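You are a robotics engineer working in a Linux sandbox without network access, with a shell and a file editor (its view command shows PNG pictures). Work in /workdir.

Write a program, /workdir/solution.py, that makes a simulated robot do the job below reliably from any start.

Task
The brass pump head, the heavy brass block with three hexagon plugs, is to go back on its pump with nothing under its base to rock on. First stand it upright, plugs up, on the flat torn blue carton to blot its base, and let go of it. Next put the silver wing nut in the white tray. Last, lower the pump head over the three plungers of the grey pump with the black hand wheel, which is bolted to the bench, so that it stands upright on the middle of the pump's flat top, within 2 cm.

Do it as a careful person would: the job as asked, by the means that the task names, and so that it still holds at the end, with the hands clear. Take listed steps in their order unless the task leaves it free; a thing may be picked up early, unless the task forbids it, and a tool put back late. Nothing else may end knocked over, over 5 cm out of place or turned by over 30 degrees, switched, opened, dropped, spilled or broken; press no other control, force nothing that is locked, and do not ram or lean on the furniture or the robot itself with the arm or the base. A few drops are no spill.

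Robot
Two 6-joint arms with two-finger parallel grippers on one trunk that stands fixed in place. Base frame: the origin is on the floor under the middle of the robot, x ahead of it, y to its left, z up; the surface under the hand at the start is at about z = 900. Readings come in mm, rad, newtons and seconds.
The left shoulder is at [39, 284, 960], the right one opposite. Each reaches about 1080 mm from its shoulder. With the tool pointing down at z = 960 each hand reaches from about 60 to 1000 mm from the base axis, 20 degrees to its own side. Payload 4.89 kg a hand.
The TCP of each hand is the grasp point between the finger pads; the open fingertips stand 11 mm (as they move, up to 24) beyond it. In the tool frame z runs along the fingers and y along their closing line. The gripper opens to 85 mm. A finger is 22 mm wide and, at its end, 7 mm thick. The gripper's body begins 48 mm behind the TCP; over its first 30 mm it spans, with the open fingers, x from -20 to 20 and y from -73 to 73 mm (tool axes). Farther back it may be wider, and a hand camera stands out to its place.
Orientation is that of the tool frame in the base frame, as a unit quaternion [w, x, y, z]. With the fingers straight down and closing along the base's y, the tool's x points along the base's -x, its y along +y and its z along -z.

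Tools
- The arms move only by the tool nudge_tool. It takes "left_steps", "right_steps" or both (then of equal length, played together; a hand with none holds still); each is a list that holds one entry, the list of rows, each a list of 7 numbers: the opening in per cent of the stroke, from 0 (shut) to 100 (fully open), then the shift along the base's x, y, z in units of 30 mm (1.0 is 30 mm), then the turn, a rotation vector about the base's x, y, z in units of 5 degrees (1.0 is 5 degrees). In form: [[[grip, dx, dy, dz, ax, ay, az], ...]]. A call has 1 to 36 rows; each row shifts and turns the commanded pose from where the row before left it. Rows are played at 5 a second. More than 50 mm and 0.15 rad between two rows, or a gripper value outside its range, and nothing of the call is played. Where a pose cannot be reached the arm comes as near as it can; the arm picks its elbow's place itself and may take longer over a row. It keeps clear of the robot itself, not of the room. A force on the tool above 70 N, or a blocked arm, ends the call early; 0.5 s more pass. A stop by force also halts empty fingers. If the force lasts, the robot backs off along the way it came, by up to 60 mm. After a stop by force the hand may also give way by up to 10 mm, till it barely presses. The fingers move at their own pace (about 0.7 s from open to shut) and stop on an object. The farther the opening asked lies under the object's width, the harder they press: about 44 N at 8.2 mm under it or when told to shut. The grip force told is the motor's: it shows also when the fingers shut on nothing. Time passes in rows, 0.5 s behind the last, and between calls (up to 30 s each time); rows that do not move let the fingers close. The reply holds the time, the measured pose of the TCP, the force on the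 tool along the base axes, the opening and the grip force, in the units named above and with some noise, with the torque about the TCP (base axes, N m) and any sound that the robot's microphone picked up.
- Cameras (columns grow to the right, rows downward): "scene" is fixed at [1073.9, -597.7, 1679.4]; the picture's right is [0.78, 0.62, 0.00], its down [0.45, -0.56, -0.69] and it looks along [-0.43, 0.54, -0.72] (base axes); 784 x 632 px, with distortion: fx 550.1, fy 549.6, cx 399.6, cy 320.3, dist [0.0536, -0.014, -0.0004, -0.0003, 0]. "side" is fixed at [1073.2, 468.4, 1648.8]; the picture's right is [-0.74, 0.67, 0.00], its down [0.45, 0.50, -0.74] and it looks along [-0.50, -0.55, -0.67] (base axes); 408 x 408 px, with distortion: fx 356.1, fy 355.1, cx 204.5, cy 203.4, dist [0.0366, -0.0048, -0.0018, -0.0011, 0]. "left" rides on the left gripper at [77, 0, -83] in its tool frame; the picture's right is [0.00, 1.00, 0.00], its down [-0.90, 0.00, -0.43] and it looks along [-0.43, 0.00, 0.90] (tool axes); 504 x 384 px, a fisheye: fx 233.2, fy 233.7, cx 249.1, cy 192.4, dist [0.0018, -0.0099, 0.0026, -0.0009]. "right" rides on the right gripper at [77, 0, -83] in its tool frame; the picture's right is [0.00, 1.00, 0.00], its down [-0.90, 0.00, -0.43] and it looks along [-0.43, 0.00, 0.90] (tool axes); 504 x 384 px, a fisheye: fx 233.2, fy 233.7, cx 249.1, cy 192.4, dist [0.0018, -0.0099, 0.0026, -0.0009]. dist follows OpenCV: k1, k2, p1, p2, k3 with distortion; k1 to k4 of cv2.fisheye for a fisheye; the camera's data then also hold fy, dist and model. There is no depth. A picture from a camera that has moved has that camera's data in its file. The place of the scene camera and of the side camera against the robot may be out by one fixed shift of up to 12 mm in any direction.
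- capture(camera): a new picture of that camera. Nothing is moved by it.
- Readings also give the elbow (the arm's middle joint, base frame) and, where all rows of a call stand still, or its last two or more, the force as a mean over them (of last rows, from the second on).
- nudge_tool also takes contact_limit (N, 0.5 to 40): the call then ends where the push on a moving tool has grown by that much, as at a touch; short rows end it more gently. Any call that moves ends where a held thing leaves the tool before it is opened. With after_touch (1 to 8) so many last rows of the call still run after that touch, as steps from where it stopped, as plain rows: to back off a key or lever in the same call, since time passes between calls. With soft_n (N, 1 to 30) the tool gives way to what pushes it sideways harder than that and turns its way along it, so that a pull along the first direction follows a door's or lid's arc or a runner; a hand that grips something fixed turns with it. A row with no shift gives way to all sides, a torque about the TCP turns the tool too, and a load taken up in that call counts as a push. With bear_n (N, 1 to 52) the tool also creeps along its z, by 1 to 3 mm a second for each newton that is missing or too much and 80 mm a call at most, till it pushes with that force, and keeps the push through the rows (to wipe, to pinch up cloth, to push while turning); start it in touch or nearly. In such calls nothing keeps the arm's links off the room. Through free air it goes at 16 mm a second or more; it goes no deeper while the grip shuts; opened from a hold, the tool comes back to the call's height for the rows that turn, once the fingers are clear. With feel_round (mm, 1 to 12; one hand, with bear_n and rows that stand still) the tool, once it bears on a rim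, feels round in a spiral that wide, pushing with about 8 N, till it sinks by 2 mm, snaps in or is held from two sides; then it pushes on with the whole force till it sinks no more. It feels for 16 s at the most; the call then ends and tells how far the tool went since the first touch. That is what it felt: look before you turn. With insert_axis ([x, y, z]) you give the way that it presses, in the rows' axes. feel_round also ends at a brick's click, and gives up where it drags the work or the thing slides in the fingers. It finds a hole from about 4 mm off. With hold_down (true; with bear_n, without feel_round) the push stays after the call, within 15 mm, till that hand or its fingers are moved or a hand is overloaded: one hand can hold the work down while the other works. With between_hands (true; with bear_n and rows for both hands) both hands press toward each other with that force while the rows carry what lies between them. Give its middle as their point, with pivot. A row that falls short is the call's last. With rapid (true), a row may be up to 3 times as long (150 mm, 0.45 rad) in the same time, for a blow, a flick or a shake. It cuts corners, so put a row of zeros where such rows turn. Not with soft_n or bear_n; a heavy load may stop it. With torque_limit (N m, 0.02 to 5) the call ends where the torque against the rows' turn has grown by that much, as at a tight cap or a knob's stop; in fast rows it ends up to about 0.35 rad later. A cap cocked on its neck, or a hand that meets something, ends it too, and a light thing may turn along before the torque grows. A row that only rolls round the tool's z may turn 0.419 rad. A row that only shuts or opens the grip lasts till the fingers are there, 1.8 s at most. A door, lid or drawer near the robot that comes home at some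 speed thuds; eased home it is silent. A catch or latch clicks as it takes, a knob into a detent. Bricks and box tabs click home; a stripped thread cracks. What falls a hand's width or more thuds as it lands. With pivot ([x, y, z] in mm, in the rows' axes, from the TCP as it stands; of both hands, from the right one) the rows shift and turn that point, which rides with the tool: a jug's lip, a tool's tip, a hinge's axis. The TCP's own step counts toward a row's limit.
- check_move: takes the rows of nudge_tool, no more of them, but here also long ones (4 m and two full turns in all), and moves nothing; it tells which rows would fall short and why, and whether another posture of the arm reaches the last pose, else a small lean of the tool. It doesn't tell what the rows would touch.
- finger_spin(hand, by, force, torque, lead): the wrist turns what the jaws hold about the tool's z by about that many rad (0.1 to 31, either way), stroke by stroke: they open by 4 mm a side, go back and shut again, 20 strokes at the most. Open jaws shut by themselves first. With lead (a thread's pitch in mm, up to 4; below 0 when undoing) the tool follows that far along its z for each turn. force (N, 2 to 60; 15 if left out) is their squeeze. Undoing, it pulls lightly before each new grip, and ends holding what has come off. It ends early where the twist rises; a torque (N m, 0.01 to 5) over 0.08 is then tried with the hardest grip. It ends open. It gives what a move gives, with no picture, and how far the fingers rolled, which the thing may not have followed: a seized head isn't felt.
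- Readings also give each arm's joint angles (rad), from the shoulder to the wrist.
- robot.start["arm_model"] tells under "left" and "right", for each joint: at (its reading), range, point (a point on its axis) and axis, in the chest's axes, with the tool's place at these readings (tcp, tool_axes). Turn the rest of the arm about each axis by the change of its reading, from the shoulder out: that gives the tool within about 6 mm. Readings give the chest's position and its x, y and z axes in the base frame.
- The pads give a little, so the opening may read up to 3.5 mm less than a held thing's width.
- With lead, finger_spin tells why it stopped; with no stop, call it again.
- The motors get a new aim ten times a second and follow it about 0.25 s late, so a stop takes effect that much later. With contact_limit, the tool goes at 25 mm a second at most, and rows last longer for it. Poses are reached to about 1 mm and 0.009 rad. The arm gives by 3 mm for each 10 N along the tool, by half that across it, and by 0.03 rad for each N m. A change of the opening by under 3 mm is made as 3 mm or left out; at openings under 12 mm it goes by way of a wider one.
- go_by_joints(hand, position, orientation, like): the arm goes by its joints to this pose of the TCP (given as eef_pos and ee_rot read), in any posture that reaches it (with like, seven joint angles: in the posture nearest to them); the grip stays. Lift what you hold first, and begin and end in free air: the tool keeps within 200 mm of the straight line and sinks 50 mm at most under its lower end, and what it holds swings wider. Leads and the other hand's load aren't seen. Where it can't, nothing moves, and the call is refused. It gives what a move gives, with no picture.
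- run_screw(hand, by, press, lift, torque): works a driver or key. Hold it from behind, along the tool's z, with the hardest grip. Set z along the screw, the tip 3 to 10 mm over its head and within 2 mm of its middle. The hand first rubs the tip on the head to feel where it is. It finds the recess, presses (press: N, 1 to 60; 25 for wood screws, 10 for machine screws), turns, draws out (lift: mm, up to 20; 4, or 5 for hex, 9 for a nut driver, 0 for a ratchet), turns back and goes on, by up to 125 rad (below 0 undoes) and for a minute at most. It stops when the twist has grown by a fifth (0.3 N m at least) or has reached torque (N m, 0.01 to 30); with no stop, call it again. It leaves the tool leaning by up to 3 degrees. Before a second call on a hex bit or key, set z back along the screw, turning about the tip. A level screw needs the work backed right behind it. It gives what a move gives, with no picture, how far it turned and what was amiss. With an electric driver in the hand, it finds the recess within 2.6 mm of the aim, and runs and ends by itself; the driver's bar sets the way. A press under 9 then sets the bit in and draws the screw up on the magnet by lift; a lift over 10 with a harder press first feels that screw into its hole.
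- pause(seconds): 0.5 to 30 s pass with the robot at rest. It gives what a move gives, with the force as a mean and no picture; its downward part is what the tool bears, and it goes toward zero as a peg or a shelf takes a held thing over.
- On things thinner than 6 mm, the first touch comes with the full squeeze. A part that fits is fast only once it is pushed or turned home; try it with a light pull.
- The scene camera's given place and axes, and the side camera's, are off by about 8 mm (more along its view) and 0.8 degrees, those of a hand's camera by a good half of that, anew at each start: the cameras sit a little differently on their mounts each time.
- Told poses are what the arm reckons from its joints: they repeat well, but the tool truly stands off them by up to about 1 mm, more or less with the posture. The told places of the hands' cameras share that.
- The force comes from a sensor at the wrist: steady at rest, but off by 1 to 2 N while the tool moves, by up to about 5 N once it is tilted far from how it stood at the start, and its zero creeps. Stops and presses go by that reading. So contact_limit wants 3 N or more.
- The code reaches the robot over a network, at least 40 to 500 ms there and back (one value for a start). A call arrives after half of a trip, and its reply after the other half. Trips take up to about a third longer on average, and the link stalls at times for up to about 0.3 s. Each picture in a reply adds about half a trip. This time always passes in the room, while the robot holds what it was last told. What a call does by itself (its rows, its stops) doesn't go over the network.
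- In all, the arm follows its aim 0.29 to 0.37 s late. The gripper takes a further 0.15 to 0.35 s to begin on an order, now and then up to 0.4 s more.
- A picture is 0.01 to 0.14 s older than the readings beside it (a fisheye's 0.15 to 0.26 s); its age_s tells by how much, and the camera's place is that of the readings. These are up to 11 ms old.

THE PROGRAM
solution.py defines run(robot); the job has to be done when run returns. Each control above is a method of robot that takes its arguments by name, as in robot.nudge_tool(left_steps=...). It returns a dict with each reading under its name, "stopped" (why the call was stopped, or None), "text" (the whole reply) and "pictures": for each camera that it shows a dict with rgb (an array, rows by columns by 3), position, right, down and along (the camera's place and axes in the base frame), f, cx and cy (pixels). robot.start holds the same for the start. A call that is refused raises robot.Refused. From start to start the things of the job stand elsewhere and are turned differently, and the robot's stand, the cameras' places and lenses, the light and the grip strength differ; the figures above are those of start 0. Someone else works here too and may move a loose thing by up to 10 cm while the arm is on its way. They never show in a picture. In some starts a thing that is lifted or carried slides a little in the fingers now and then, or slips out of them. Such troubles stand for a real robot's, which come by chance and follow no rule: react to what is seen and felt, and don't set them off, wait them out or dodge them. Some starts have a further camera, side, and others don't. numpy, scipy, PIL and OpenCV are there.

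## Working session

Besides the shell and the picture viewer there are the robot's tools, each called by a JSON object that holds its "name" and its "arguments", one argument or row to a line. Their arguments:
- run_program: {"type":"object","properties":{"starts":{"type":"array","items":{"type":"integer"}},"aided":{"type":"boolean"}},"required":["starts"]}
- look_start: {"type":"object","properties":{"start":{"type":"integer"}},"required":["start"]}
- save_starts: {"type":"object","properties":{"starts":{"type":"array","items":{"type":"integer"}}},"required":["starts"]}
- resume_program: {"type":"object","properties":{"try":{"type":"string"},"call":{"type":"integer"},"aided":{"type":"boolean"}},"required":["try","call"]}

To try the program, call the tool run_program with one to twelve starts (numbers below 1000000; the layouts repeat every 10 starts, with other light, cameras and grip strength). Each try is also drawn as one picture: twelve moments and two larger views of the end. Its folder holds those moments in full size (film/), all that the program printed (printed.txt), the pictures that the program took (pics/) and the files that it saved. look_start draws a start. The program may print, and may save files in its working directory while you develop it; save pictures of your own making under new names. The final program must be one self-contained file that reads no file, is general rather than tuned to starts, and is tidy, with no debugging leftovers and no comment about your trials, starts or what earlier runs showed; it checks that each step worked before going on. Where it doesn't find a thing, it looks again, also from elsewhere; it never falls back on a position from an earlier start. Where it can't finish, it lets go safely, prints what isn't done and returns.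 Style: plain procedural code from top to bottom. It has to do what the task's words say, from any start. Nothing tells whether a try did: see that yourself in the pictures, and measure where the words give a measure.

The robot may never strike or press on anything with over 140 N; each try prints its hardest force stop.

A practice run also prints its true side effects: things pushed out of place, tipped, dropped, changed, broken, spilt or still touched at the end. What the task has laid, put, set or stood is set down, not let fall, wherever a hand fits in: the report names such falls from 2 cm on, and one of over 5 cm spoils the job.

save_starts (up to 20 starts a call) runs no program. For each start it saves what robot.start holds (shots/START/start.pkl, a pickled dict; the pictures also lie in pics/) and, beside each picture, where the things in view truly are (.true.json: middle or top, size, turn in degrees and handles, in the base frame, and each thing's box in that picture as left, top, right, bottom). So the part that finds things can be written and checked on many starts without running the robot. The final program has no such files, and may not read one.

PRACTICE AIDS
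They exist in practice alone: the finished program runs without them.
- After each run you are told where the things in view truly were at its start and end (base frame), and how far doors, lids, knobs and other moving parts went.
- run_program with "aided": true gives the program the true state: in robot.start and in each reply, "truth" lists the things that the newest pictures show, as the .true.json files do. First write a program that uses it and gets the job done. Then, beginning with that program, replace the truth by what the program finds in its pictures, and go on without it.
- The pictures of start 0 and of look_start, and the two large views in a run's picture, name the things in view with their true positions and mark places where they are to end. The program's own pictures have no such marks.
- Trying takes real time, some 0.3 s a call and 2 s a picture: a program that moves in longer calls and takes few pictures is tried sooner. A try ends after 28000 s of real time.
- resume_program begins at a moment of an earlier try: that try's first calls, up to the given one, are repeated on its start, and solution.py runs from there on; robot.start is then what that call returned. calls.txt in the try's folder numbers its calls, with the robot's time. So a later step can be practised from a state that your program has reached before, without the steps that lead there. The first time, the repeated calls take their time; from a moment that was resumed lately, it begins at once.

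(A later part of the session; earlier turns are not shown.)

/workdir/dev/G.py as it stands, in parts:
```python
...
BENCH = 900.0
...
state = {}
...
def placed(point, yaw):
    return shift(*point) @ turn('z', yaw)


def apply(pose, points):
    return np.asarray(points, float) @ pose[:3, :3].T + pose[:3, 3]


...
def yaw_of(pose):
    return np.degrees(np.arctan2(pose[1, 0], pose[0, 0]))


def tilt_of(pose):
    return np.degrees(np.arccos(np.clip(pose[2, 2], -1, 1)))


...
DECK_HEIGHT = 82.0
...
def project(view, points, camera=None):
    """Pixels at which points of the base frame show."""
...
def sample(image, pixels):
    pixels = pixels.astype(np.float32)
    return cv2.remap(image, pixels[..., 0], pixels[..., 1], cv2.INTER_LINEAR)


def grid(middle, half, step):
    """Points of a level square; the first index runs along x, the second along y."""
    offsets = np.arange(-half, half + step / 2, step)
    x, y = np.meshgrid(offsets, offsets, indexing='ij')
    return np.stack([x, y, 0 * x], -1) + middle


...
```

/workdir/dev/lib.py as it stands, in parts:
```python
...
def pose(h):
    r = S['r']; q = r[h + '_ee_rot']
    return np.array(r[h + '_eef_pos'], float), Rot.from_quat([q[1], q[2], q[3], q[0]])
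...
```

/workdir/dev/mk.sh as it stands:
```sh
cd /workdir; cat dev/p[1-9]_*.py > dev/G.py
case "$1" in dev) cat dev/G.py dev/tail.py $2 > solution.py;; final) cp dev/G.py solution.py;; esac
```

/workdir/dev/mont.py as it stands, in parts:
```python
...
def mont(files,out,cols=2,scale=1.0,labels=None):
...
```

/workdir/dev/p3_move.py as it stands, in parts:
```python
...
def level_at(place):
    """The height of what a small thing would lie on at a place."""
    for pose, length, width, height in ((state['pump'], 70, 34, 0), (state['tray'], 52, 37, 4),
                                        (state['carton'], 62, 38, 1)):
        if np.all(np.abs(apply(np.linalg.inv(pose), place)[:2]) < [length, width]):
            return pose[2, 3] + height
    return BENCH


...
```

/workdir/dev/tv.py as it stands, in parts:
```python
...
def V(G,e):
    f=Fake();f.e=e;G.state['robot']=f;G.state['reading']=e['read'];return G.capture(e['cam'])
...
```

View /workdir/runs/011_start0/film.png

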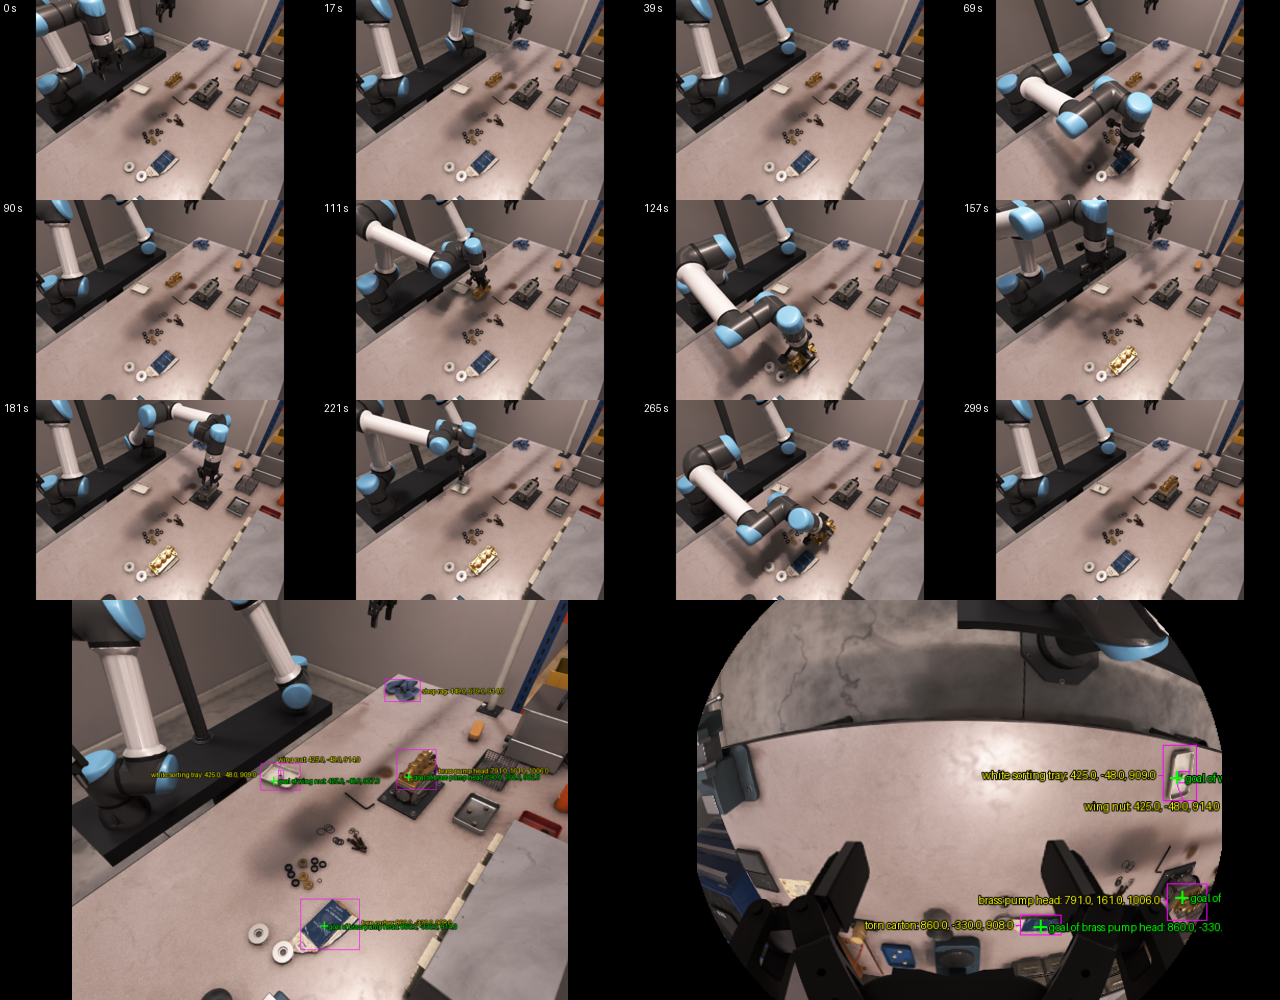

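```bash
cd /workdir && python - <<'E'
p='dev/p3_move.py';s=open(p).read()
s=s.replace("""    for pose, length, width, height in ((state['pump'], 70, 34, 0), (state['tray'], 52, 37, 4),
                                        (state['carton'], 62, 38, 1)):
        if np.all(np.abs(apply(np.linalg.inv(pose), place)[:2]) < [length, width]):
            return pose[2, 3] + height
    return BENCH""","""    for name, length, width, height in (('pump', 70, 34, DECK_HEIGHT), ('tray', 52, 37, 4), ('carton', 62, 38, 12)):
        if name in state and np.all(np.abs(apply(np.linalg.inv(state[name]), place)[:2]) < [length, width]):
            return BENCH + height
    return BENCH""")
open(p,'w').write(s)
E
sh dev/mk.sh dev
```

```text
(no output)
```

{"name": "run_program", "arguments": {
  "starts": [1,2,3,6,7],
  "aided": true
}}

```text
start 1: the program ran to its end; ended at 279 s after 113 calls; force stops 0; side effects: none; picture: runs/012_start1/film.png
truly, at the start (base frame, mm): brass pump head middle [450.0, 150.0, 924.0], turned -90.0 degrees; torn carton middle [771.0, -218.0, 907.0], turned -49.0 degrees; wing nut middle [699.0, 107.0, 992.0], turned -90.0 degrees; white sorting tray middle [469.0, -294.0, 909.0], turned 144.0 degrees; pump deck top [690.0, 160.0, 982.0], turned -90.0 degrees; valve plug middle [450.0, 150.0, 951.0], turned -90.0 degrees; valve plug middle [450.0, 120.0, 951.0], turned -90.0 degrees; valve plug middle [450.0, 180.0, 951.0], turned -90.0 degrees; middle pump plunger middle [690.0, 160.0, 991.0], slid to 3.5 (shut -4.0, open 4.0); worn oil seal middle [690.0, 160.0, 984.0], turned -40.0 degrees; worn oil seal middle [690.0, 130.0, 984.0], turned 10.0 degrees; left pump plunger middle [690.0, 190.0, 987.0], slid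 to -0.0 (shut -4.0, open 4.0); right pump plunger middle [690.0, 130.0, 984.0], slid to -3.5 (shut -4.0, open 4.0); worn oil seal middle [690.0, 190.0, 984.0], turned -90.0 degrees; hex key middle [580.0, 35.0, 902.0], turned -10.0 degrees; pump hand wheel middle [690.0, 246.0, 948.0], turned to 0.0 degrees (shut 0.0, open 360.0)
truly, at the end (base frame, mm): brass pump head middle [690.0, 160.0, 1006.0], turned -90.0 degrees; torn carton middle [772.0, -217.0, 907.0], turned -49.0 degrees; wing nut middle [474.0, -293.0, 914.0], turned -162.0 degrees; white sorting tray middle [469.0, -294.0, 909.0], turned 144.0 degrees; pump deck top [690.0, 160.0, 982.0], turned -90.0 degrees; shop rag middle [349.0, 679.0, 914.0], its own corners [[365.0, 745.0, 901.0], [387.0, 596.0, 903.0], [324.0, 612.0, 917.0], [323.0, 714.0, 901.0]], 42% lying open; seal carrier middle [650.0, -450.0, 906.0], turned -70.0 degrees; steel dip cup middle [705.0, -600.0, 925.0], turned -90.0 degrees; nail brush middle [720.0, 560.0, 917.0], turned -80.0 degrees
truly, parts that move: middle pump plunger slides from -4 (shut) to 4 (open) mm: 3.5 at the start, 3.5 to 3.5 on the way, 3.5 at the end; left pump plunger slides from -4 (shut) to 4 (open) mm: -0 at the start, -0 to -0 on the way, -0 at the end; right pump plunger slides from -4 (shut) to 4 (open) mm: -3.5 at the start, -3.5 to -3.5 on the way, -3.5 at the end; pump hand wheel turns from 0 (shut) to 360 (open) degrees: 0 at the start, 0 to 0 on the way, 0 at the end; torn carton flap turns from 0 (shut) to 120 (open) degrees: -0 at the start, -4.2 to -0 on the way, -4.2 at the end
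Done: blotting the pump head on the carton
Done: putting the wing nut in the tray
Done: seating the pump head on the pump

start 2: the program ran to its end; ended at 371 s after 146 calls; force stops 0; side effects: none; picture: runs/012_start2/film.png
truly, at the start (base frame, mm): brass pump head middle [500.0, 200.0, 924.0], turned -90.0 degrees; torn carton middle [882.0, -265.0, 907.0], turned -172.0 degrees; wing nut middle [749.0, 157.0, 992.0], turned -90.0 degrees; white sorting tray middle [418.0, -19.0, 909.0], turned -85.0 degrees; pump deck top [740.0, 210.0, 982.0], turned -90.0 degrees; valve plug middle [500.0, 230.0, 951.0], turned -90.0 degrees; valve plug middle [500.0, 200.0, 951.0], turned -90.0 degrees; valve plug middle [500.0, 170.0, 951.0], turned -90.0 degrees; left pump plunger middle [740.0, 240.0, 987.0], slid to -0.0 (shut -4.0, open 4.0); middle pump plunger middle [740.0, 210.0, 991.0], slid to 3.5 (shut -4.0, open 4.0); worn oil seal middle [740.0, 240.0, 984.0], turned -90.0 degrees; worn oil seal middle [740.0, 210.0, 984.0], turned -40.0 degrees; worn oil seal middle [740.0, 180.0, 984.0], turned 10.0 degrees; right pump plunger middle [740.0, 180.0, 984.0], slid to -3.5 (shut -4.0, open 4.0); water seal middle [630.0, -231.0, 902.0], turned 10.0 degrees; scuffed brass spacer middle [651.0, -200.0, 904.0], turned -70.0 degrees
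truly, at the end (base frame, mm): brass pump head middle [740.0, 211.0, 1006.0], turned -90.0 degrees; torn carton middle [882.0, -267.0, 907.0], turned -172.0 degrees; wing nut middle [403.0, 4.0, 914.0], turned 129.0 degrees; white sorting tray middle [417.0, -14.0, 909.0], turned -86.0 degrees; pump deck top [740.0, 210.0, 982.0], turned -90.0 degrees; shop rag middle [399.0, 729.0, 914.0], its own corners [[415.0, 795.0, 901.0], [437.0, 646.0, 903.0], [374.0, 662.0, 917.0], [373.0, 764.0, 901.0]], 42% lying open
truly, parts that move: left pump plunger slides from -4 (shut) to 4 (open) mm: -0 at the start, -0 to -0 on the way, -0 at the end; middle pump plunger slides from -4 (shut) to 4 (open) mm: 3.5 at the start, 3.5 to 3.5 on the way, 3.5 at the end; right pump plunger slides from -4 (shut) to 4 (open) mm: -3.5 at the start, -3.5 to -3.5 on the way, -3.5 at the end; pump hand wheel turns from 0 (shut) to 360 (open) degrees: 0 at the start, 0 to 0 on the way, 0 at the end; torn carton flap turns from 0 (shut) to 120 (open) degrees: -0 at the start, -6.1 to -0 on the way, -6.1 at the end; top right spares cabinet drawer slides from 0 (shut) to 125 (open) mm: 0 at the start, 0 to 0 on the way, 0 at the end; middle right spares cabinet drawer slides from 0 (shut) to 125 (open) mm: 0 at the start, 0 to 0 on the way, 0 at the end; top third spares cabinet drawer slides from 0 (shut) to 125 (open) mm: 0 at the start, 0 to 0 on the way, 0 at the end
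Done: blotting the pump head on the carton
Done: putting the wing nut in the tray
Done: seating the pump head on the pump

start 3: the program ran to its end; ended at 293 s after 114 calls; force stops 0; side effects: none; picture: runs/012_start3/film.png
truly, at the start (base frame, mm): brass pump head middle [500.0, 200.0, 924.0], turned -90.0 degrees; torn carton middle [899.0, -273.0, 907.0], turned -134.0 degrees; wing nut middle [749.0, 157.0, 992.0], turned -90.0 degrees; white sorting tray middle [542.0, -224.0, 909.0], turned -178.0 degrees; pump deck top [740.0, 210.0, 982.0], turned -90.0 degrees; valve plug middle [500.0, 170.0, 951.0], turned -90.0 degrees; valve plug middle [500.0, 200.0, 951.0], turned -90.0 degrees; valve plug middle [500.0, 230.0, 951.0], turned -90.0 degrees; middle pump plunger middle [740.0, 210.0, 991.0], slid to 3.5 (shut -4.0, open 4.0); worn oil seal middle [740.0, 180.0, 984.0], turned 10.0 degrees; right pump plunger middle [740.0, 180.0, 984.0], slid to -3.5 (shut -4.0, open 4.0); worn oil seal middle [740.0, 210.0, 984.0], turned -40.0 degrees; hex key middle [630.0, 85.0, 902.0], turned -10.0 degrees; left pump plunger middle [740.0, 240.0, 987.0], slid to -0.0 (shut -4.0, open 4.0); water seal middle [630.0, -231.0, 902.0], turned 10.0 degrees; worn oil seal middle [740.0, 240.0, 984.0], turned -90.0 degrees
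truly, at the end (base frame, mm): brass pump head middle [740.0, 210.0, 1006.0], turned -90.0 degrees; torn carton middle [900.0, -274.0, 907.0], turned -134.0 degrees; wing nut middle [541.0, -223.0, 914.0], turned -53.0 degrees; white sorting tray middle [542.0, -224.0, 909.0], turned -178.0 degrees; pump deck top [740.0, 210.0, 982.0], turned -90.0 degrees; shop rag middle [399.0, 729.0, 914.0], its own corners [[415.0, 795.0, 901.0], [437.0, 646.0, 903.0], [374.0, 662.0, 917.0], [373.0, 764.0, 901.0]], 42% lying open
truly, parts that move: middle pump plunger slides from -4 (shut) to 4 (open) mm: 3.5 at the start, 3.5 to 3.5 on the way, 3.5 at the end; right pump plunger slides from -4 (shut) to 4 (open) mm: -3.5 at the start, -3.5 to -3.5 on the way, -3.5 at the end; left pump plunger slides from -4 (shut) to 4 (open) mm: -0 at the start, -0 to -0 on the way, -0 at the end; pump hand wheel turns from 0 (shut) to 360 (open) degrees: 0 at the start, 0 to 0 on the way, 0 at the end; torn carton flap turns from 0 (shut) to 120 (open) degrees: -0 at the start, -6.1 to -0 on the way, -6.1 at the end; top right spares cabinet drawer slides from 0 (shut) to 125 (open) mm: 0 at the start, 0 to 0 on the way, 0 at the end; middle right spares cabinet drawer slides from 0 (shut) to 125 (open) mm: 0 at the start, 0 to 0 on the way, 0 at the end; top third spares cabinet drawer slides from 0 (shut) to 125 (open) mm: 0 at the start, 0 to 0 on the way, 0 at the end
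Done: blotting the pump head on the carton
Done: putting the wing nut in the tray
Done: seating the pump head on the pump

start 6: the program ran to its end; ended at 281 s after 124 calls; force stops 0; side effects: none; picture: runs/012_start6/film.png
truly, at the start (base frame, mm): brass pump head middle [500.0, 200.0, 924.0], turned -90.0 degrees; torn carton middle [892.0, -26.0, 907.0], turned 26.0 degrees; wing nut middle [749.0, 157.0, 992.0], turned -90.0 degrees; white sorting tray middle [541.0, -285.0, 909.0], turned 100.0 degrees; pump deck top [740.0, 210.0, 982.0], turned -90.0 degrees; valve plug middle [500.0, 230.0, 951.0], turned -90.0 degrees; valve plug middle [500.0, 200.0, 951.0], turned -90.0 degrees; valve plug middle [500.0, 170.0, 951.0], turned -90.0 degrees; large o-ring middle [619.0, -86.0, 901.0], turned 20.0 degrees; large o-ring middle [627.0, -63.0, 902.0], turned -70.0 degrees; large o-ring middle [636.0, -65.0, 901.0], turned 0.0 degrees; left pump plunger middle [740.0, 240.0, 987.0], slid to -0.0 (shut -4.0, open 4.0); worn oil seal middle [740.0, 240.0, 984.0], turned -90.0 degrees; middle pump plunger middle [740.0, 210.0, 991.0], slid to 3.5 (shut -4.0, open 4.0); worn oil seal middle [740.0, 210.0, 984.0], turned -40.0 degrees; scuffed brass spacer middle [651.0, -200.0, 904.0], turned -70.0 degrees
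truly, at the end (base frame, mm): brass pump head middle [740.0, 209.0, 1006.0], turned -90.0 degrees; torn carton middle [891.0, -26.0, 907.0], turned 26.0 degrees; wing nut middle [531.0, -267.0, 914.0], turned -65.0 degrees; white sorting tray middle [541.0, -285.0, 909.0], turned 100.0 degrees; pump deck top [740.0, 210.0, 982.0], turned -90.0 degrees; shop rag middle [399.0, 729.0, 914.0], its own corners [[415.0, 795.0, 901.0], [437.0, 646.0, 903.0], [374.0, 662.0, 917.0], [373.0, 764.0, 901.0]], 42% lying open
truly, parts that move: left pump plunger slides from -4 (shut) to 4 (open) mm: -0 at the start, -0 to -0 on the way, -0 at the end; middle pump plunger slides from -4 (shut) to 4 (open) mm: 3.5 at the start, 3.5 to 3.5 on the way, 3.5 at the end; right pump plunger slides from -4 (shut) to 4 (open) mm: -3.5 at the start, -3.5 to -3.5 on the way, -3.5 at the end; pump hand wheel turns from 0 (shut) to 360 (open) degrees: 0 at the start, 0 to 0 on the way, 0 at the end; torn carton flap turns from 0 (shut) to 120 (open) degrees: -0 at the start, -6.1 to -0 on the way, -6.1 at the end; middle left spares cabinet drawer slides from 0 (shut) to 125 (open) mm: 0 at the start, 0 to 0 on the way, 0 at the end; middle second spares cabinet drawer slides from 0 (shut) to 125 (open) mm: 0 at the start, 0 to 0 on the way, 0 at the end
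Done: blotting the pump head on the carton
Done: putting the wing nut in the tray
Done: seating the pump head on the pump

start 7: the program ran to its end; ended at 289 s after 124 calls; force stops 0; side effects: none; picture: runs/012_start7/film.png
truly, at the start (base frame, mm): brass pump head middle [450.0, 200.0, 924.0], turned -90.0 degrees; torn carton middle [859.0, 37.0, 907.0], turned 11.0 degrees; wing nut middle [686.0, 163.0, 992.0], turned -3.0 degrees; white sorting tray middle [361.0, -50.0, 909.0], turned -73.0 degrees; pump deck top [690.0, 210.0, 982.0], turned -90.0 degrees; valve plug middle [450.0, 230.0, 951.0], turned -90.0 degrees; valve plug middle [450.0, 200.0, 951.0], turned -90.0 degrees; large o-ring middle [569.0, -86.0, 901.0], turned 20.0 degrees; large o-ring middle [577.0, -63.0, 902.0], turned -70.0 degrees; valve plug middle [450.0, 170.0, 951.0], turned -90.0 degrees; large o-ring middle [586.0, -65.0, 901.0], turned 0.0 degrees; scuffed brass spacer middle [601.0, -200.0, 904.0], turned -70.0 degrees; back-up washer middle [621.0, -83.0, 901.0], turned -90.0 degrees; back-up washer middle [629.0, -84.0, 902.0], turned -73.0 degrees; oil seal middle [620.0, -173.0, 902.0], turned -90.0 degrees; water seal middle [580.0, -231.0, 902.0], turned 10.0 degrees
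truly, at the end (base frame, mm): brass pump head middle [690.0, 210.0, 1006.0], turned -90.0 degrees; torn carton middle [859.0, 38.0, 907.0], turned 11.0 degrees; wing nut middle [340.0, -32.0, 909.0], turned 1.0 degrees; white sorting tray middle [359.0, -48.0, 909.0], turned -73.0 degrees; pump deck top [690.0, 210.0, 982.0], turned -90.0 degrees; shop rag middle [349.0, 729.0, 914.0], its own corners [[365.0, 795.0, 901.0], [387.0, 646.0, 903.0], [324.0, 662.0, 917.0], [323.0, 764.0, 901.0]], 42% lying open; steel dip cup middle [705.0, -550.0, 925.0], turned -90.0 degrees; seal carrier middle [650.0, -400.0, 906.0], turned -70.0 degrees; nail brush middle [720.0, 610.0, 917.0], turned -80.0 degrees
truly, parts that move: middle pump plunger slides from -4 (shut) to 4 (open) mm: 3.5 at the start, 3.5 to 3.5 on the way, 3.5 at the end; left pump plunger slides from -4 (shut) to 4 (open) mm: -0 at the start, -0 to -0 on the way, -0 at the end; right pump plunger slides from -4 (shut) to 4 (open) mm: -3.5 at the start, -3.5 to -3.5 on the way, -3.5 at the end; pump hand wheel turns from 0 (shut) to 360 (open) degrees: 0 at the start, 0 to 0 on the way, 0 at the end; torn carton flap turns from 0 (shut) to 120 (open) degrees: -0 at the start, -6.1 to -0 on the way, -6.1 at the end; top left spares cabinet drawer slides from 0 (shut) to 125 (open) mm: 0 at the start, 0 to 0 on the way, 0 at the end; middle left spares cabinet drawer slides from 0 (shut) to 125 (open) mm: 0 at the start, 0 to 0 on the way, 0 at the end; bottom left spares cabinet drawer slides from 0 (shut) to 125 (open) mm: 0 at the start, 0 to 0 on the way, 0 at the end
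Done: blotting the pump head on the carton
Done: putting the wing nut in the tray
Done: seating the pump head on the pump
```

```bash
cd /workdir && for s in 2 6 7; do echo == $s; awk '/stands_on_carton\(\) -> True/{f=1} /find\(pump head, </{f=0} f' runs/012_start$s/log.txt | grep -v "650.   0. 900" | cut -c1-190; done
```

```text
== 2
 136.0 stands_on_carton() -> True [0.0]
 146.8 spot_tray(view#21, [419.4 -18.9 896.8], 130) -> ((0.89, <416.7 -17.6 896.2 y94.7 t0.0>), (0.29, <345.9 -83.3 900.2 y94.3 t0.0>), (0.18, <357.8 -135.3 899.9 y123.8 t0.0>)) [0.1]
 146.8 find(tray) -> <416.7 -17.6 896.2 y94.7 t0.0> [4.1]
 173.1 spot_nut((view#26, view#27, view#28), [740.  209.8 982. ], 66) -> ((0.74, <748.9 157.0 981.3 y93.8 t3.6>), (0.50, <740.6 178.6 983.9 y88.2 t3.7>), (0.50, <774.4 203.3 989.2 y-91.6 t11
 173.1 look_for_nut([740.  209.8 982.4], 66) -> <748.9 157.0 981.3 y93.8 t3.6> [1.5]
 173.1 in_tray(<748.9 157.0 981.3 y93.8 t3.6>) -> False [0.0]
 173.1 plan_nut(<748.9 157.0 981.3 y93.8 t3.6>) -> (left, <748.4 157.0 1008.0 y93.8 t180.0>, 30, 0) [0.0]
 189.4 detour([748.5 157.1], [416.7 -17.6], 34) -> (746.65, 42.38) [0.0]
 195.1    TRUE wing nut [416.0, -17.0, 945.0] y-49.0 t0
 195.1 spot_tray(view#29, [416.7 -17.6 896.2], 130) -> ((0.46, <347.6 -58.3 897.7 y89.9 t0.0>), (0.45, <348.1 -90.9 899.0 y89.9 t0.0>), (0.40, <417.2 -15.1 898.3 y94.6 t0.0>)) [0.2]
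 197.6    TRUE wing nut [420.0, -22.0, 1005.0] y-49.0 t15
 197.6 spot_tray(view#30, [416.7 -17.6 896.2], 150) -> ((0.72, <417.3 -21.3 896.9 y94.8 t0.0>), (0.42, <414.9 8.7 896.6 y94.5 t0.0>), (0.39, <347.5 -59.5 900.4 y89.6 t0.0>)) [0.2]
 197.6 detour([422.9 -26. ], [417.3 -21.3], 34) -> [420.1 -23.6] [0.0]
 200.3    TRUE wing nut [417.0, -21.0, 945.0] y-50.0 t0
 200.3 spot_tray(view#31, [417.3 -21.3 896.9], 130) -> ((0.46, <417.3 -15.7 898.4 y94.7 t0.0>), (0.36, <348.3 -93.9 898.7 y89.9 t0.0>), (0.35, <348.2 -40.1 898.2 y89.9 t0.0>)) [0.2]
 202.8    TRUE wing nut [421.0, -26.0, 1006.0] y-50.0 t15
 202.8 spot_tray(view#32, [417.3 -21.3 896.9], 150) -> ((0.71, <417.0 -21.2 896.8 y94.9 t0.0>), (0.39, <347.9 -13.7 899.1 y87.1 t0.0>), (0.39, <346.9 -122.1 900.2 y89.7 t0.0>)) [0.2]
 202.8 detour([424.1 -29.3], [417.  -21.2], 34) -> [420.5 -25.2] [0.0]
 205.4    TRUE wing nut [417.0, -21.0, 945.0] y-50.0 t1
 205.4 spot_tray(view#33, [417.  -21.2 896.8], 130) -> ((0.43, <417.2 -17.4 898.6 y94.7 t0.1>), (0.40, <347.6 -38.1 898.2 y90.8 t0.0>), (0.39, <347.8 -92.6 898.4 y89.8 t0.0>)) [0.1]
 207.9    TRUE wing nut [420.0, -26.0, 1006.0] y-50.0 t15
 207.9 spot_tray(view#34, [417.  -21.2 896.8], 150) -> ((0.70, <417.1 -21.0 896.6 y94.9 t0.0>), (0.40, <347.2 -122.2 900.6 y89.7 t0.0>), (0.36, <344.4 -63.0 899.9 y94.7 t0.0>)) [0.2]
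 207.9 detour([423.5 -29.1], [417.1 -21. ], 34) -> [420.3 -25.1] [0.0]
 210.6    TRUE wing nut [418.0, -21.0, 944.0] y-50.0 t0
 210.6 spot_tray(view#35, [417.1 -21.  896.6], 130) -> ((0.47, <417.3 -15.6 898.4 y94.7 t0.0>), (0.41, <348.4 -93.6 899.0 y89.9 t0.0>), (0.38, <347.7 -38.0 897.4 y89.9 t0.0>)) [0.1]
 213.0    TRUE wing nut [421.0, -26.0, 1006.0] y-50.0 t15
 213.0 spot_tray(view#36, [417.1 -21.  896.6], 150) -> ((0.73, <417.1 -21.1 896.9 y94.9 t0.0>), (0.41, <347.3 -122.4 900.6 y89.7 t0.0>), (0.34, <344.2 -60.8 900.0 y94.6 t0.0>)) [0.2]
 223.4 move_nut(<748.9 157.0 981.3 y93.8 t3.6>) -> (True, <419.8 -23.8 950.7 y128.9 t14.9>) [1.7]
 237.1    TRUE wing nut [403.0, 4.0, 914.0] y129.0 t180
 237.1    TRUE white sorting tray [417.0, -14.0, 909.0] y-86.0 t0
 237.1 spot_tray(view#37, [417.1 -21.1 896.9], 130) -> ((0.80, <415.3 -12.6 896.0 y94.0 t0.0>), (0.36, <348.0 105.2 900.1 y90.1 t0.0>), (0.26, <363.1 17.9 900.6 y-0.2 t0.0>)) [0.2]
 237.1 find(tray, <417.1 -21.1 896.9 y94.9 t0.0>) -> <415.3 -12.6 896.0 y94.0 t0.0> [0.2]
 247.2 spot_nut((view#38, view#39, view#40), [419.8 -23.8 904. ], 25) -> ((0.37, <447.4 0.3 917.0 y-87.5 t109.0>), (0.37, <408.7 -7.2 912.6 y151.5 t109.4>), (0.31, <412.6 -3.1 904.1 y168.5 t
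 247.2 look_for_nut([419.8 -23.8 950.7], 25) -> None [1.2]
 258.1 newcomers -> ([424. -70. 908.], [398.  14. 908.], [416.  48. 908.], [252.  -4. 908.], [886. 480. 908.]) [0.2]
 275.9 spot_nut((view#45, view#46, view#47), [424. -70. 900.], 28) -> ((0.50, <427.5 -69.9 898.2 y9.6 t1.6>), (0.48, <417.3 -69.9 899.1 y9.4 t4.0>), (0.47, <454.1 -59.8 913.2 y-135.8 t115.2>
 275.9 look_for_nut([424. -70. 908.], 28) -> None [1.4]
 296.8 spot_nut((view#48, view#49, view#50), [398.  14. 904.], 28) -> ((0.57, <381.9 -11.4 903.8 y94.3 t4.7>), (0.57, <378.6 32.7 916.1 y41.9 t110.9>), (0.54, <414.1 37.8 900.7 y-0.7 t0.8>))
 296.8 look_for_nut([398.  14. 908.], 28) -> <381.9 -11.4 903.8 y94.3 t4.7> [1.4]
 296.8 in_tray(<381.9 -11.4 903.8 y94.3 t4.7>) -> True [0.0]
 311.1 spot_head(view#51, [ 886.9 -257.5  913. ], 130) -> ((0.78, <889.9 -256.5 911.8 y99.8 t5.2>), (0.74, <889.8 -256.6 912.0 y99.7 t5.2>)) [0.4]
== 6
 114.8 stands_on_carton() -> True [0.0]
 131.8 spot_tray(view#21, [ 543.  -284.4  900.1], 130) -> ((0.80, <540.3 -284.1 896.5 y100.0 t0.0>), (0.32, <420.2 -388.1 901.0 y94.2 t0.0>), (0.28, <419.5 -357.5 900.7 y88.4 t0.0>)) [0.1]
 131.8 find(tray) -> <540.3 -284.1 896.5 y100.0 t0.0> [4.2]
 153.7 spot_nut((view#26, view#27, view#28), [740.  209.5 982. ], 66) -> ((0.69, <748.1 157.0 983.2 y94.8 t2.7>), (0.53, <734.3 242.9 988.9 y57.1 t113.9>), (0.52, <740.3 178.8 985.6 y85.5 t1
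 153.7 look_for_nut([740.  209.5 982.1], 66) -> <748.1 157.0 983.2 y94.8 t2.7> [1.4]
 153.7 in_tray(<748.1 157.0 983.2 y94.8 t2.7>) -> False [0.0]
 153.7 plan_nut(<748.1 157.0 983.2 y94.8 t2.7>) -> (left, <747.7 157.1 1008.0 y94.8 t180.0>, 30, 0) [0.0]
 168.6 detour([747.5 157.2], [ 540.3 -284.1], 34) -> (745.33, -324.13) [0.0]
 176.1    TRUE wing nut [541.0, -284.0, 943.0] y-55.0 t0
 176.1 spot_tray(view#29, [ 540.3 -284.1  896.5], 130) -> ((0.41, <533.5 -246.7 897.6 y99.5 t0.0>), (0.40, <539.6 -281.1 900.2 y104.0 t0.0>), (0.29, <460.4 -293.6 900.2 y102.0 t0.0>)) [0.2]
 178.2    TRUE wing nut [528.0, -266.0, 1004.0] y-54.0 t0
 178.2 spot_tray(view#30, [ 540.3 -284.1  896.5], 150) -> ((0.50, <539.1 -283.1 896.8 y100.0 t0.1>), (0.34, <533.7 -250.8 896.6 y99.3 t0.0>), (0.23, <489.5 -203.1 899.2 y40.6 t0.0>)) [0.2]
 178.2 detour([ 528.1 -266.3], [ 540.3 -284.1], 34) -> (533.10, -274.13) [0.0]
 180.2    TRUE wing nut [540.0, -284.0, 943.0] y-54.0 t0
 180.2 spot_tray(view#31, [ 540.3 -284.1  896.5], 130) -> ((0.37, <533.3 -247.0 898.0 y99.6 t0.0>), (0.34, <540.2 -283.2 900.5 y103.6 t0.0>), (0.26, <460.3 -294.5 901.3 y103.3 t0.0>)) [0.2]
 182.1    TRUE wing nut [528.0, -266.0, 1004.0] y-55.0 t0
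 182.1 spot_tray(view#32, [ 540.3 -284.1  896.5], 150) -> ((0.70, <540.0 -286.1 895.8 y99.8 t0.0>), (0.23, <489.9 -204.1 899.3 y41.5 t0.0>), (0.19, <504.9 -194.4 899.5 y17.3 t0.0>)) [0.3]
 182.1 detour([ 528.3 -266.1], [ 540.  -286.1], 34) -> [ 534.1 -276.1] [0.0]
 184.2    TRUE wing nut [540.0, -286.0, 943.0] y-55.0 t0
 184.2 spot_tray(view#33, [ 540.  -286.1  895.8], 130) -> ((0.36, <539.7 -283.9 900.2 y103.8 t0.0>), (0.34, <510.1 -272.1 900.5 y3.6 t0.0>), (0.33, <461.1 -298.9 900.0 y102.0 t0.0>)) [0.2]
 186.2    TRUE wing nut [529.0, -268.0, 1003.0] y-54.0 t0
 186.2 spot_tray(view#34, [ 540.  -286.1  895.8], 150) -> ((0.71, <539.7 -286.1 896.1 y99.9 t0.0>), (0.30, <499.5 -197.0 899.6 y9.8 t0.0>), (0.29, <448.0 -307.1 900.5 y10.6 t0.0>)) [0.2]
 186.2 detour([ 528.8 -267.7], [ 539.7 -286.1], 34) -> (533.80, -276.09) [0.0]
 188.2    TRUE wing nut [540.0, -286.0, 943.0] y-55.0 t0
 188.2 spot_tray(view#35, [ 539.7 -286.1  896.1], 130) -> ((0.44, <541.5 -284.4 899.9 y101.5 t0.1>), (0.30, <442.5 -248.1 899.7 y111.8 t0.0>), (0.28, <462.6 -299.6 900.7 y103.3 t0.0>)) [0.2]
 190.2    TRUE wing nut [528.0, -268.0, 1004.0] y-55.0 t0
 190.2 spot_tray(view#36, [ 539.7 -286.1  896.1], 150) -> ((0.69, <539.9 -286.1 896.2 y99.8 t0.0>), (0.30, <488.9 -204.3 900.5 y40.7 t0.0>), (0.24, <446.1 -294.4 900.2 y9.8 t0.0>)) [0.2]
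 199.5 move_nut(<748.1 157.0 983.2 y94.8 t2.7>) -> (True, <528.0 -267.6 949.8 y124.0 t2.8>) [1.9]
 213.6    TRUE wing nut [531.0, -267.0, 914.0] y-65.0 t0
 213.6 spot_tray(view#37, [ 539.9 -286.1  896.2], 130) -> ((0.73, <540.5 -286.4 896.7 y100.0 t0.0>), (0.25, <415.1 -363.8 900.4 y91.5 t0.0>), (0.21, <450.2 -313.9 900.0 y9.5 t0.0>)) [0.1]
 213.6 find(tray, <539.9 -286.1 896.2 y99.8 t0.0>) -> <540.5 -286.4 896.7 y100.0 t0.0> [0.2]
 222.2 spot_nut((view#38, view#39, view#40), [ 528.  -267.6  904. ], 25) -> ((0.65, <532.4 -266.2 899.3 y117.6 t4.8>), (0.56, <499.5 -240.3 912.8 y46.7 t110.0>), (0.46, <503.3 -292.7 901.8 y
 222.2 look_for_nut([ 528.  -267.6  949.8], 25) -> <532.4 -266.2 899.3 y117.6 t4.8> [1.0]
 222.2 in_tray(<532.4 -266.2 899.3 y117.6 t4.8>) -> True [0.0]
 227.6 spot_head(view#41, [881.7 -30.  913.2], 130) -> ((0.85, <882.0 -30.1 913.5 y111.7 t4.7>), (0.84, <882.0 -30.1 913.4 y111.7 t4.7>)) [0.2]
== 7
 122.2 stands_on_carton() -> True [0.0]
 134.1    follow left <381.9 559.0 1201.7 y-179.8 t179.8> off 2.7 w 85.2 F [-0.1, 0.2, -0.4] None
 139.9 spot_tray(view#21, [360.9 -48.7 896.9], 130) -> ((0.90, <360.0 -48.8 895.5 y106.7 t0.0>), (0.45, <311.9 35.9 899.0 y-0.3 t0.0>), (0.39, <297.6 -118.5 900.4 y88.5 t0.0>)) [0.1]
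 139.9 find(tray) -> <360.0 -48.8 895.5 y106.7 t0.0> [3.9]
 163.8 spot_nut((view#26, view#27, view#28), [690.4 209.6 982. ], 66) -> ((0.82, <685.1 162.8 983.0 y-4.1 t3.5>), (0.51, <694.4 185.1 989.9 y-41.4 t114.2>), (0.50, <724.6 213.7 987.9 y-87.5 
 163.8 look_for_nut([690.4 209.6 981.5], 66) -> <685.1 162.8 983.0 y-4.1 t3.5> [1.6]
 163.8 in_tray(<685.1 162.8 983.0 y-4.1 t3.5>) -> False [0.0]
 163.8 plan_nut(<685.1 162.8 983.0 y-4.1 t3.5>) -> (left, <685.9 163.2 1008.0 y85.9 t180.0>, 50, 0) [0.0]
 179.4 detour([685.7 162.9], [360.  -48.8], 34) -> (664.97, 36.17) [0.0]
 185.0    TRUE wing nut [360.0, -49.0, 945.0] y33.0 t0
 185.0 spot_tray(view#29, [360.  -48.8 895.5], 130) -> ((0.47, <292.8 -119.1 899.5 y94.3 t0.0>), (0.38, <289.2 -56.6 896.3 y90.5 t0.0>), (0.37, <375.3 -29.9 900.9 y16.8 t0.0>)) [0.2]
 187.1    TRUE wing nut [363.0, -54.0, 1007.0] y33.0 t15
 187.1 spot_tray(view#30, [360.  -48.8 895.5], 150) -> ((0.51, <296.4 -110.8 900.9 y89.7 t0.0>), (0.41, <358.3 -49.8 898.0 y103.2 t0.0>), (0.34, <371.4 -31.1 899.1 y18.1 t0.0>)) [0.2]
 187.1 detour([365.3 -57.7], [360.  -48.8], 34) -> [362.6 -53.3] [0.0]
 189.4    TRUE wing nut [360.0, -49.0, 945.0] y33.0 t0
 189.4 spot_tray(view#31, [360.  -48.8 895.5], 130) -> ((0.44, <372.3 -28.7 900.6 y16.0 t0.0>), (0.44, <293.0 -119.6 899.6 y94.4 t0.0>), (0.35, <358.3 -48.6 900.4 y106.9 t0.0>)) [0.1]
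 191.5    TRUE wing nut [363.0, -55.0, 1007.0] y33.0 t15
 191.5 spot_tray(view#32, [360.  -48.8 895.5], 150) -> ((0.75, <359.7 -50.7 895.3 y106.7 t0.0>), (0.47, <296.1 -104.9 900.0 y89.6 t0.0>), (0.41, <281.5 -97.5 900.5 y89.9 t0.0>)) [0.2]
 191.5 detour([365.7 -57.7], [359.7 -50.7], 34) -> [362.7 -54.2] [0.0]
 193.8    TRUE wing nut [360.0, -51.0, 945.0] y33.0 t0
 193.8 spot_tray(view#33, [359.7 -50.7 895.3], 130) -> ((0.48, <290.1 -87.2 899.0 y89.6 t0.0>), (0.42, <290.7 -58.4 899.7 y89.7 t0.0>), (0.32, <314.9 -39.4 901.3 y2.5 t0.0>)) [0.1]
 195.8    TRUE wing nut [363.0, -56.0, 1007.0] y33.0 t15
 195.8 spot_tray(view#34, [359.7 -50.7 895.3], 150) -> ((0.75, <359.9 -50.5 895.6 y106.8 t0.0>), (0.53, <296.5 -104.8 900.2 y89.5 t0.0>), (0.35, <297.6 87.7 899.2 y89.5 t0.0>)) [0.2]
 195.8 detour([364.9 -59.2], [359.9 -50.5], 34) -> [362.4 -54.8] [0.0]
 198.1    TRUE wing nut [361.0, -51.0, 946.0] y33.0 t0
 198.1 spot_tray(view#35, [359.9 -50.5 895.6], 130) -> ((0.47, <293.5 -119.7 899.8 y94.7 t0.0>), (0.45, <373.2 -30.6 901.2 y16.6 t0.0>), (0.39, <290.5 -57.7 898.6 y89.8 t0.0>)) [0.1]
 200.2    TRUE wing nut [363.0, -56.0, 1007.0] y33.0 t15
 200.2 spot_tray(view#36, [359.9 -50.5 895.6], 150) -> ((0.77, <359.9 -50.8 895.9 y106.5 t0.0>), (0.45, <296.1 -108.5 899.7 y89.5 t0.0>), (0.35, <297.8 88.0 900.2 y89.6 t0.0>)) [0.2]
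 209.9 move_nut(<685.1 162.8 983.0 y-4.1 t3.5>) -> (True, <361.4 -54.5 950.8 y33.3 t13.7>) [1.6]
 222.9    TRUE wing nut [340.0, -32.0, 909.0] y1.0 t114
 222.9    TRUE white sorting tray [359.0, -48.0, 909.0] y-73.0 t0
 222.9 spot_tray(view#37, [359.9 -50.8 895.9], 130) -> ((0.78, <358.6 -47.8 896.2 y106.9 t0.0>), (0.45, <283.1 -125.3 899.6 y90.2 t0.0>), (0.43, <311.6 35.3 899.7 y-0.3 t0.0>)) [0.1]
 222.9 find(tray, <359.9 -50.8 895.9 y106.5 t0.0>) -> <358.6 -47.8 896.2 y106.9 t0.0> [0.2]
 231.8 spot_nut((view#38, view#39, view#40), [361.4 -54.5 904. ], 25) -> ((0.58, <340.0 -40.4 908.2 y-178.0 t116.8>), (0.48, <354.3 -37.1 911.7 y-148.0 t116.1>), (0.46, <342.6 -43.1 901.1 y2
 231.8 look_for_nut([361.4 -54.5 950.8], 25) -> <340.0 -40.4 908.2 y-178.0 t116.8> [1.1]
 231.8 in_tray(<340.0 -40.4 908.2 y-178.0 t116.8>) -> True [0.0]
 245.9 spot_head(view#41, [849.4  33.2 912.2], 130) -> ((0.81, <849.1 32.9 912.5 y99.8 t4.3>), (0.80, <849.2 32.8 912.5 y99.8 t4.2>)) [0.4]
```

```bash
cd /workdir && cat dev/mont.py dev/data.py | head -60; cat > dev/vw.py <<'E'
import sys,pickle; sys.path.insert(0,'dev')
import numpy as np,cv2
from mont import mont
def load(run): return pickle.load(open(f'runs/{run}/views.pkl','rb'))
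if __name__=='__main__':
    ims=[]
    for a in sys.argv[1:]:
        run,ns=a.split(':');D=load(run)['views']
        for n in ns.split(','):
            im=cv2.resize(D[int(n)]['pic']['rgb'],(504,384)).copy();cv2.putText(im,f'{run[-8:]}#{n}',(5,15),0,.5,(255,255,0),1);ims.append(im)
    while len(ims)%3: ims.append(ims[0]*0)
    out=np.vstack([np.hstack(ims[i:i+3]) for i in range(0,len(ims),3)])
    cv2.imwrite('/tmp/v.png',out[...,::-1])
E
python dev/vw.py 012_start2:29,30,49 012_start6:29,30,39 012_start7:29,30,39
```

```text
import sys
from PIL import Image, ImageDraw
def mont(files,out,cols=2,scale=1.0,labels=None):
    ims=[Image.open(f).convert('RGB') if isinstance(f,str) else Image.fromarray(f) for f in files]
    ims=[i.resize((int(i.width*scale),int(i.height*scale)),Image.LANCZOS) for i in ims]
    w=max(i.width for i in ims);h=max(i.height for i in ims)
    rows=(len(ims)+cols-1)//cols
    M=Image.new('RGB',(w*cols,h*rows))
    for k,i in enumerate(ims):
        M.paste(i,((k%cols)*w,(k//cols)*h))
        if labels: ImageDraw.Draw(M).text(((k%cols)*w+3,(k//cols)*h+3),str(labels[k]),fill=(255,255,0))
    M.save(out)
if __name__=='__main__':
    mont(sys.argv[4:],sys.argv[1],int(sys.argv[2]),float(sys.argv[3]),[f[-30:] for f in sys.argv[4:]])
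import pickle,glob,numpy as np
def runs(pat='runs/00[78]_*'):
    for d in sorted(glob.glob(pat)):
        try: yield d,pickle.load(open(d+'/data.pkl','rb'))
        except FileNotFoundError: pass
def T(e): return {t['name']:t for t in e['truth']}
H='brass pump head';N='wing nut';C='torn carton';TR='white sorting tray';D='pump deck'
```

View /tmp/v.png

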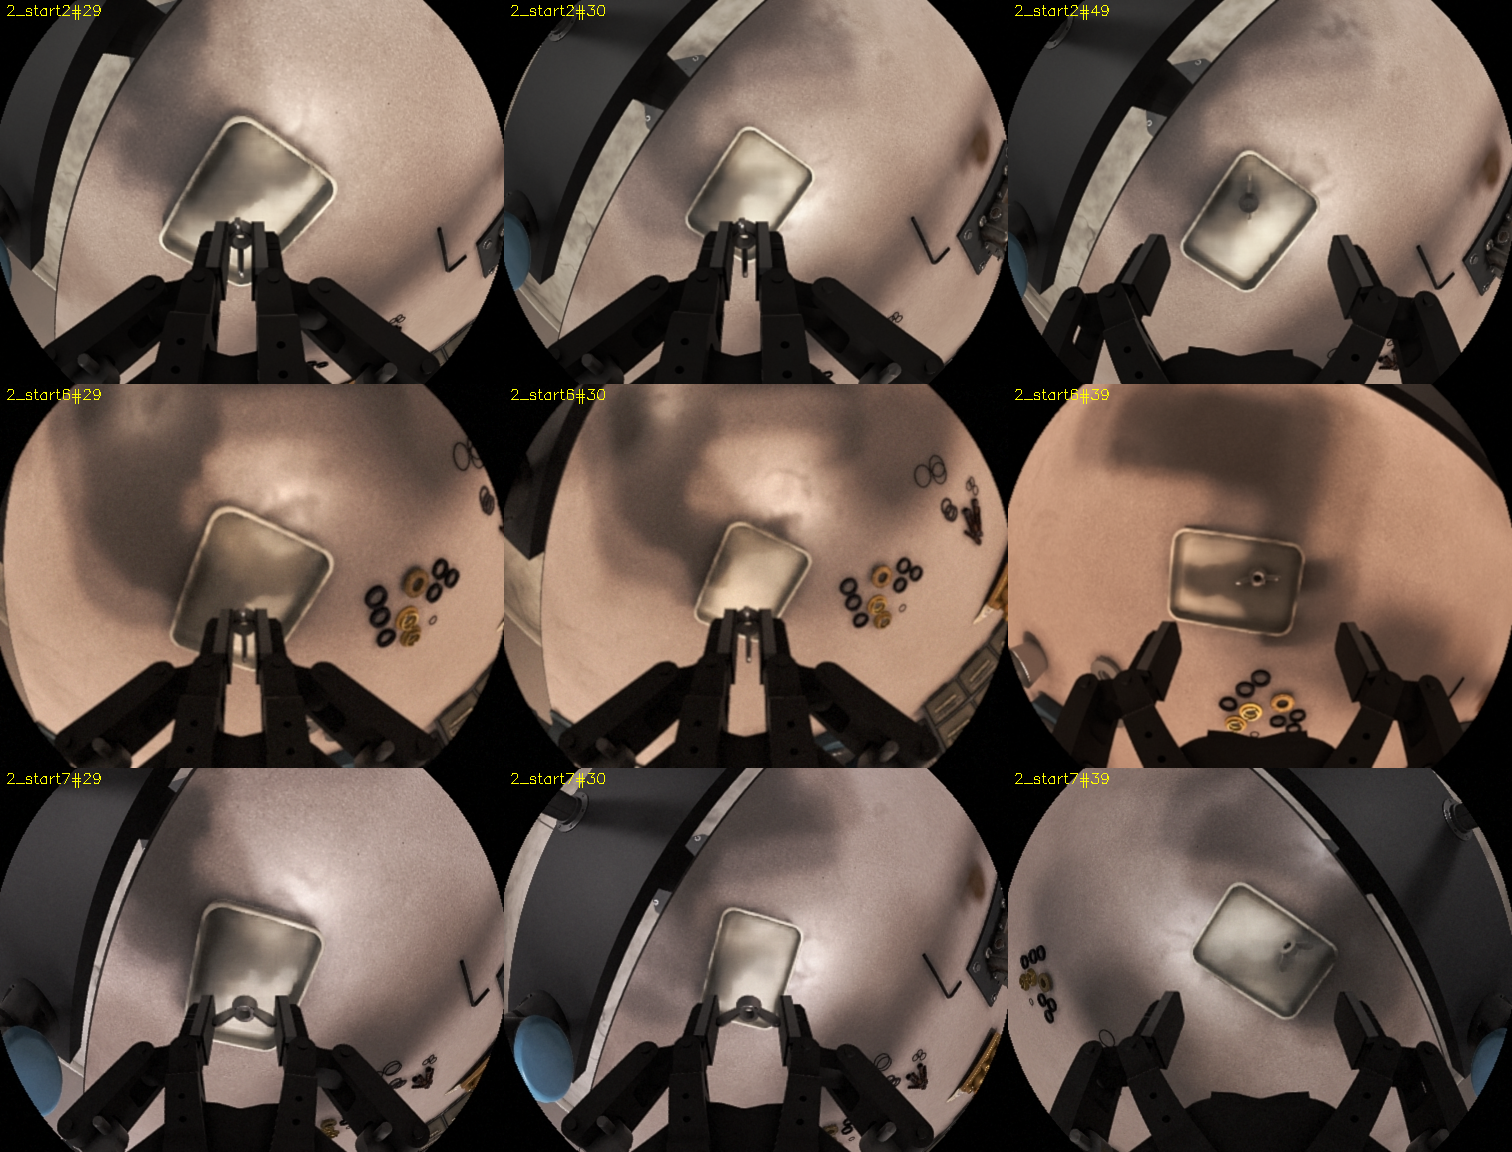

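```bash
cd /workdir && cat > dev/lv.py <<'E'
"""load views of live runs"""
import sys,pickle,glob,time; sys.path.insert(0,'dev')
import numpy as np,cv2
import G
from tv import V,draw,joined
from mont import mont
np.set_printoptions(precision=2, suppress=True, linewidth=200)
def load(run):
    D=pickle.load(open(f'runs/{run}/views.pkl','rb'))
    G.state.clear();G.state.update({k:v for k,v in D['state'].items() if v is not None})
    return D['views']
def T(e): return {t['name']:t for t in e['truth']}
H='brass pump head';N='wing nut';C='torn carton';TR='white sorting tray'
def f(x): return f'<{x[0,3]:.1f} {x[1,3]:.1f} {x[2,3]:.1f} y{G.yaw_of(x):.1f} t{G.tilt_of(x):.1f}>'
E
cat > dev/u1.py <<'E'
from lv import *
ims=[]
for run,ns in (('012_start2',(21,29)),('012_start6',(21,29)),('012_start7',(21,29))):
    L=load(run)
    for n in ns:
        v=V(G,L[n]);t=T(L[n])[TR]
        pose=G.placed([*t['centre'][:2],918],t['yaw'])
        im=G.sample(v['rgb'],G.project(v,G.apply(pose,G.grid(0,65,0.25))))
        for a in (-54.5,54.5,-50,50): im[int((a+65)*4),::6]=(255,0,0)
        for a in (-39.5,39.5,-35,35): im[::6,int((a+65)*4)]=(255,0,0)
        ims.append(im)
print(t)
mont(ims,'/tmp/v.png',3)
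E
python dev/u1.py
```

```text
{'name': 'white sorting tray', 'centre': [361.0, -50.0, 909.0], 'size': [110.0, 80.0, 18.0], 'yaw': -73.0, 'tilt': 0, 'foot_top_z': [900.0, 918.0]}
```

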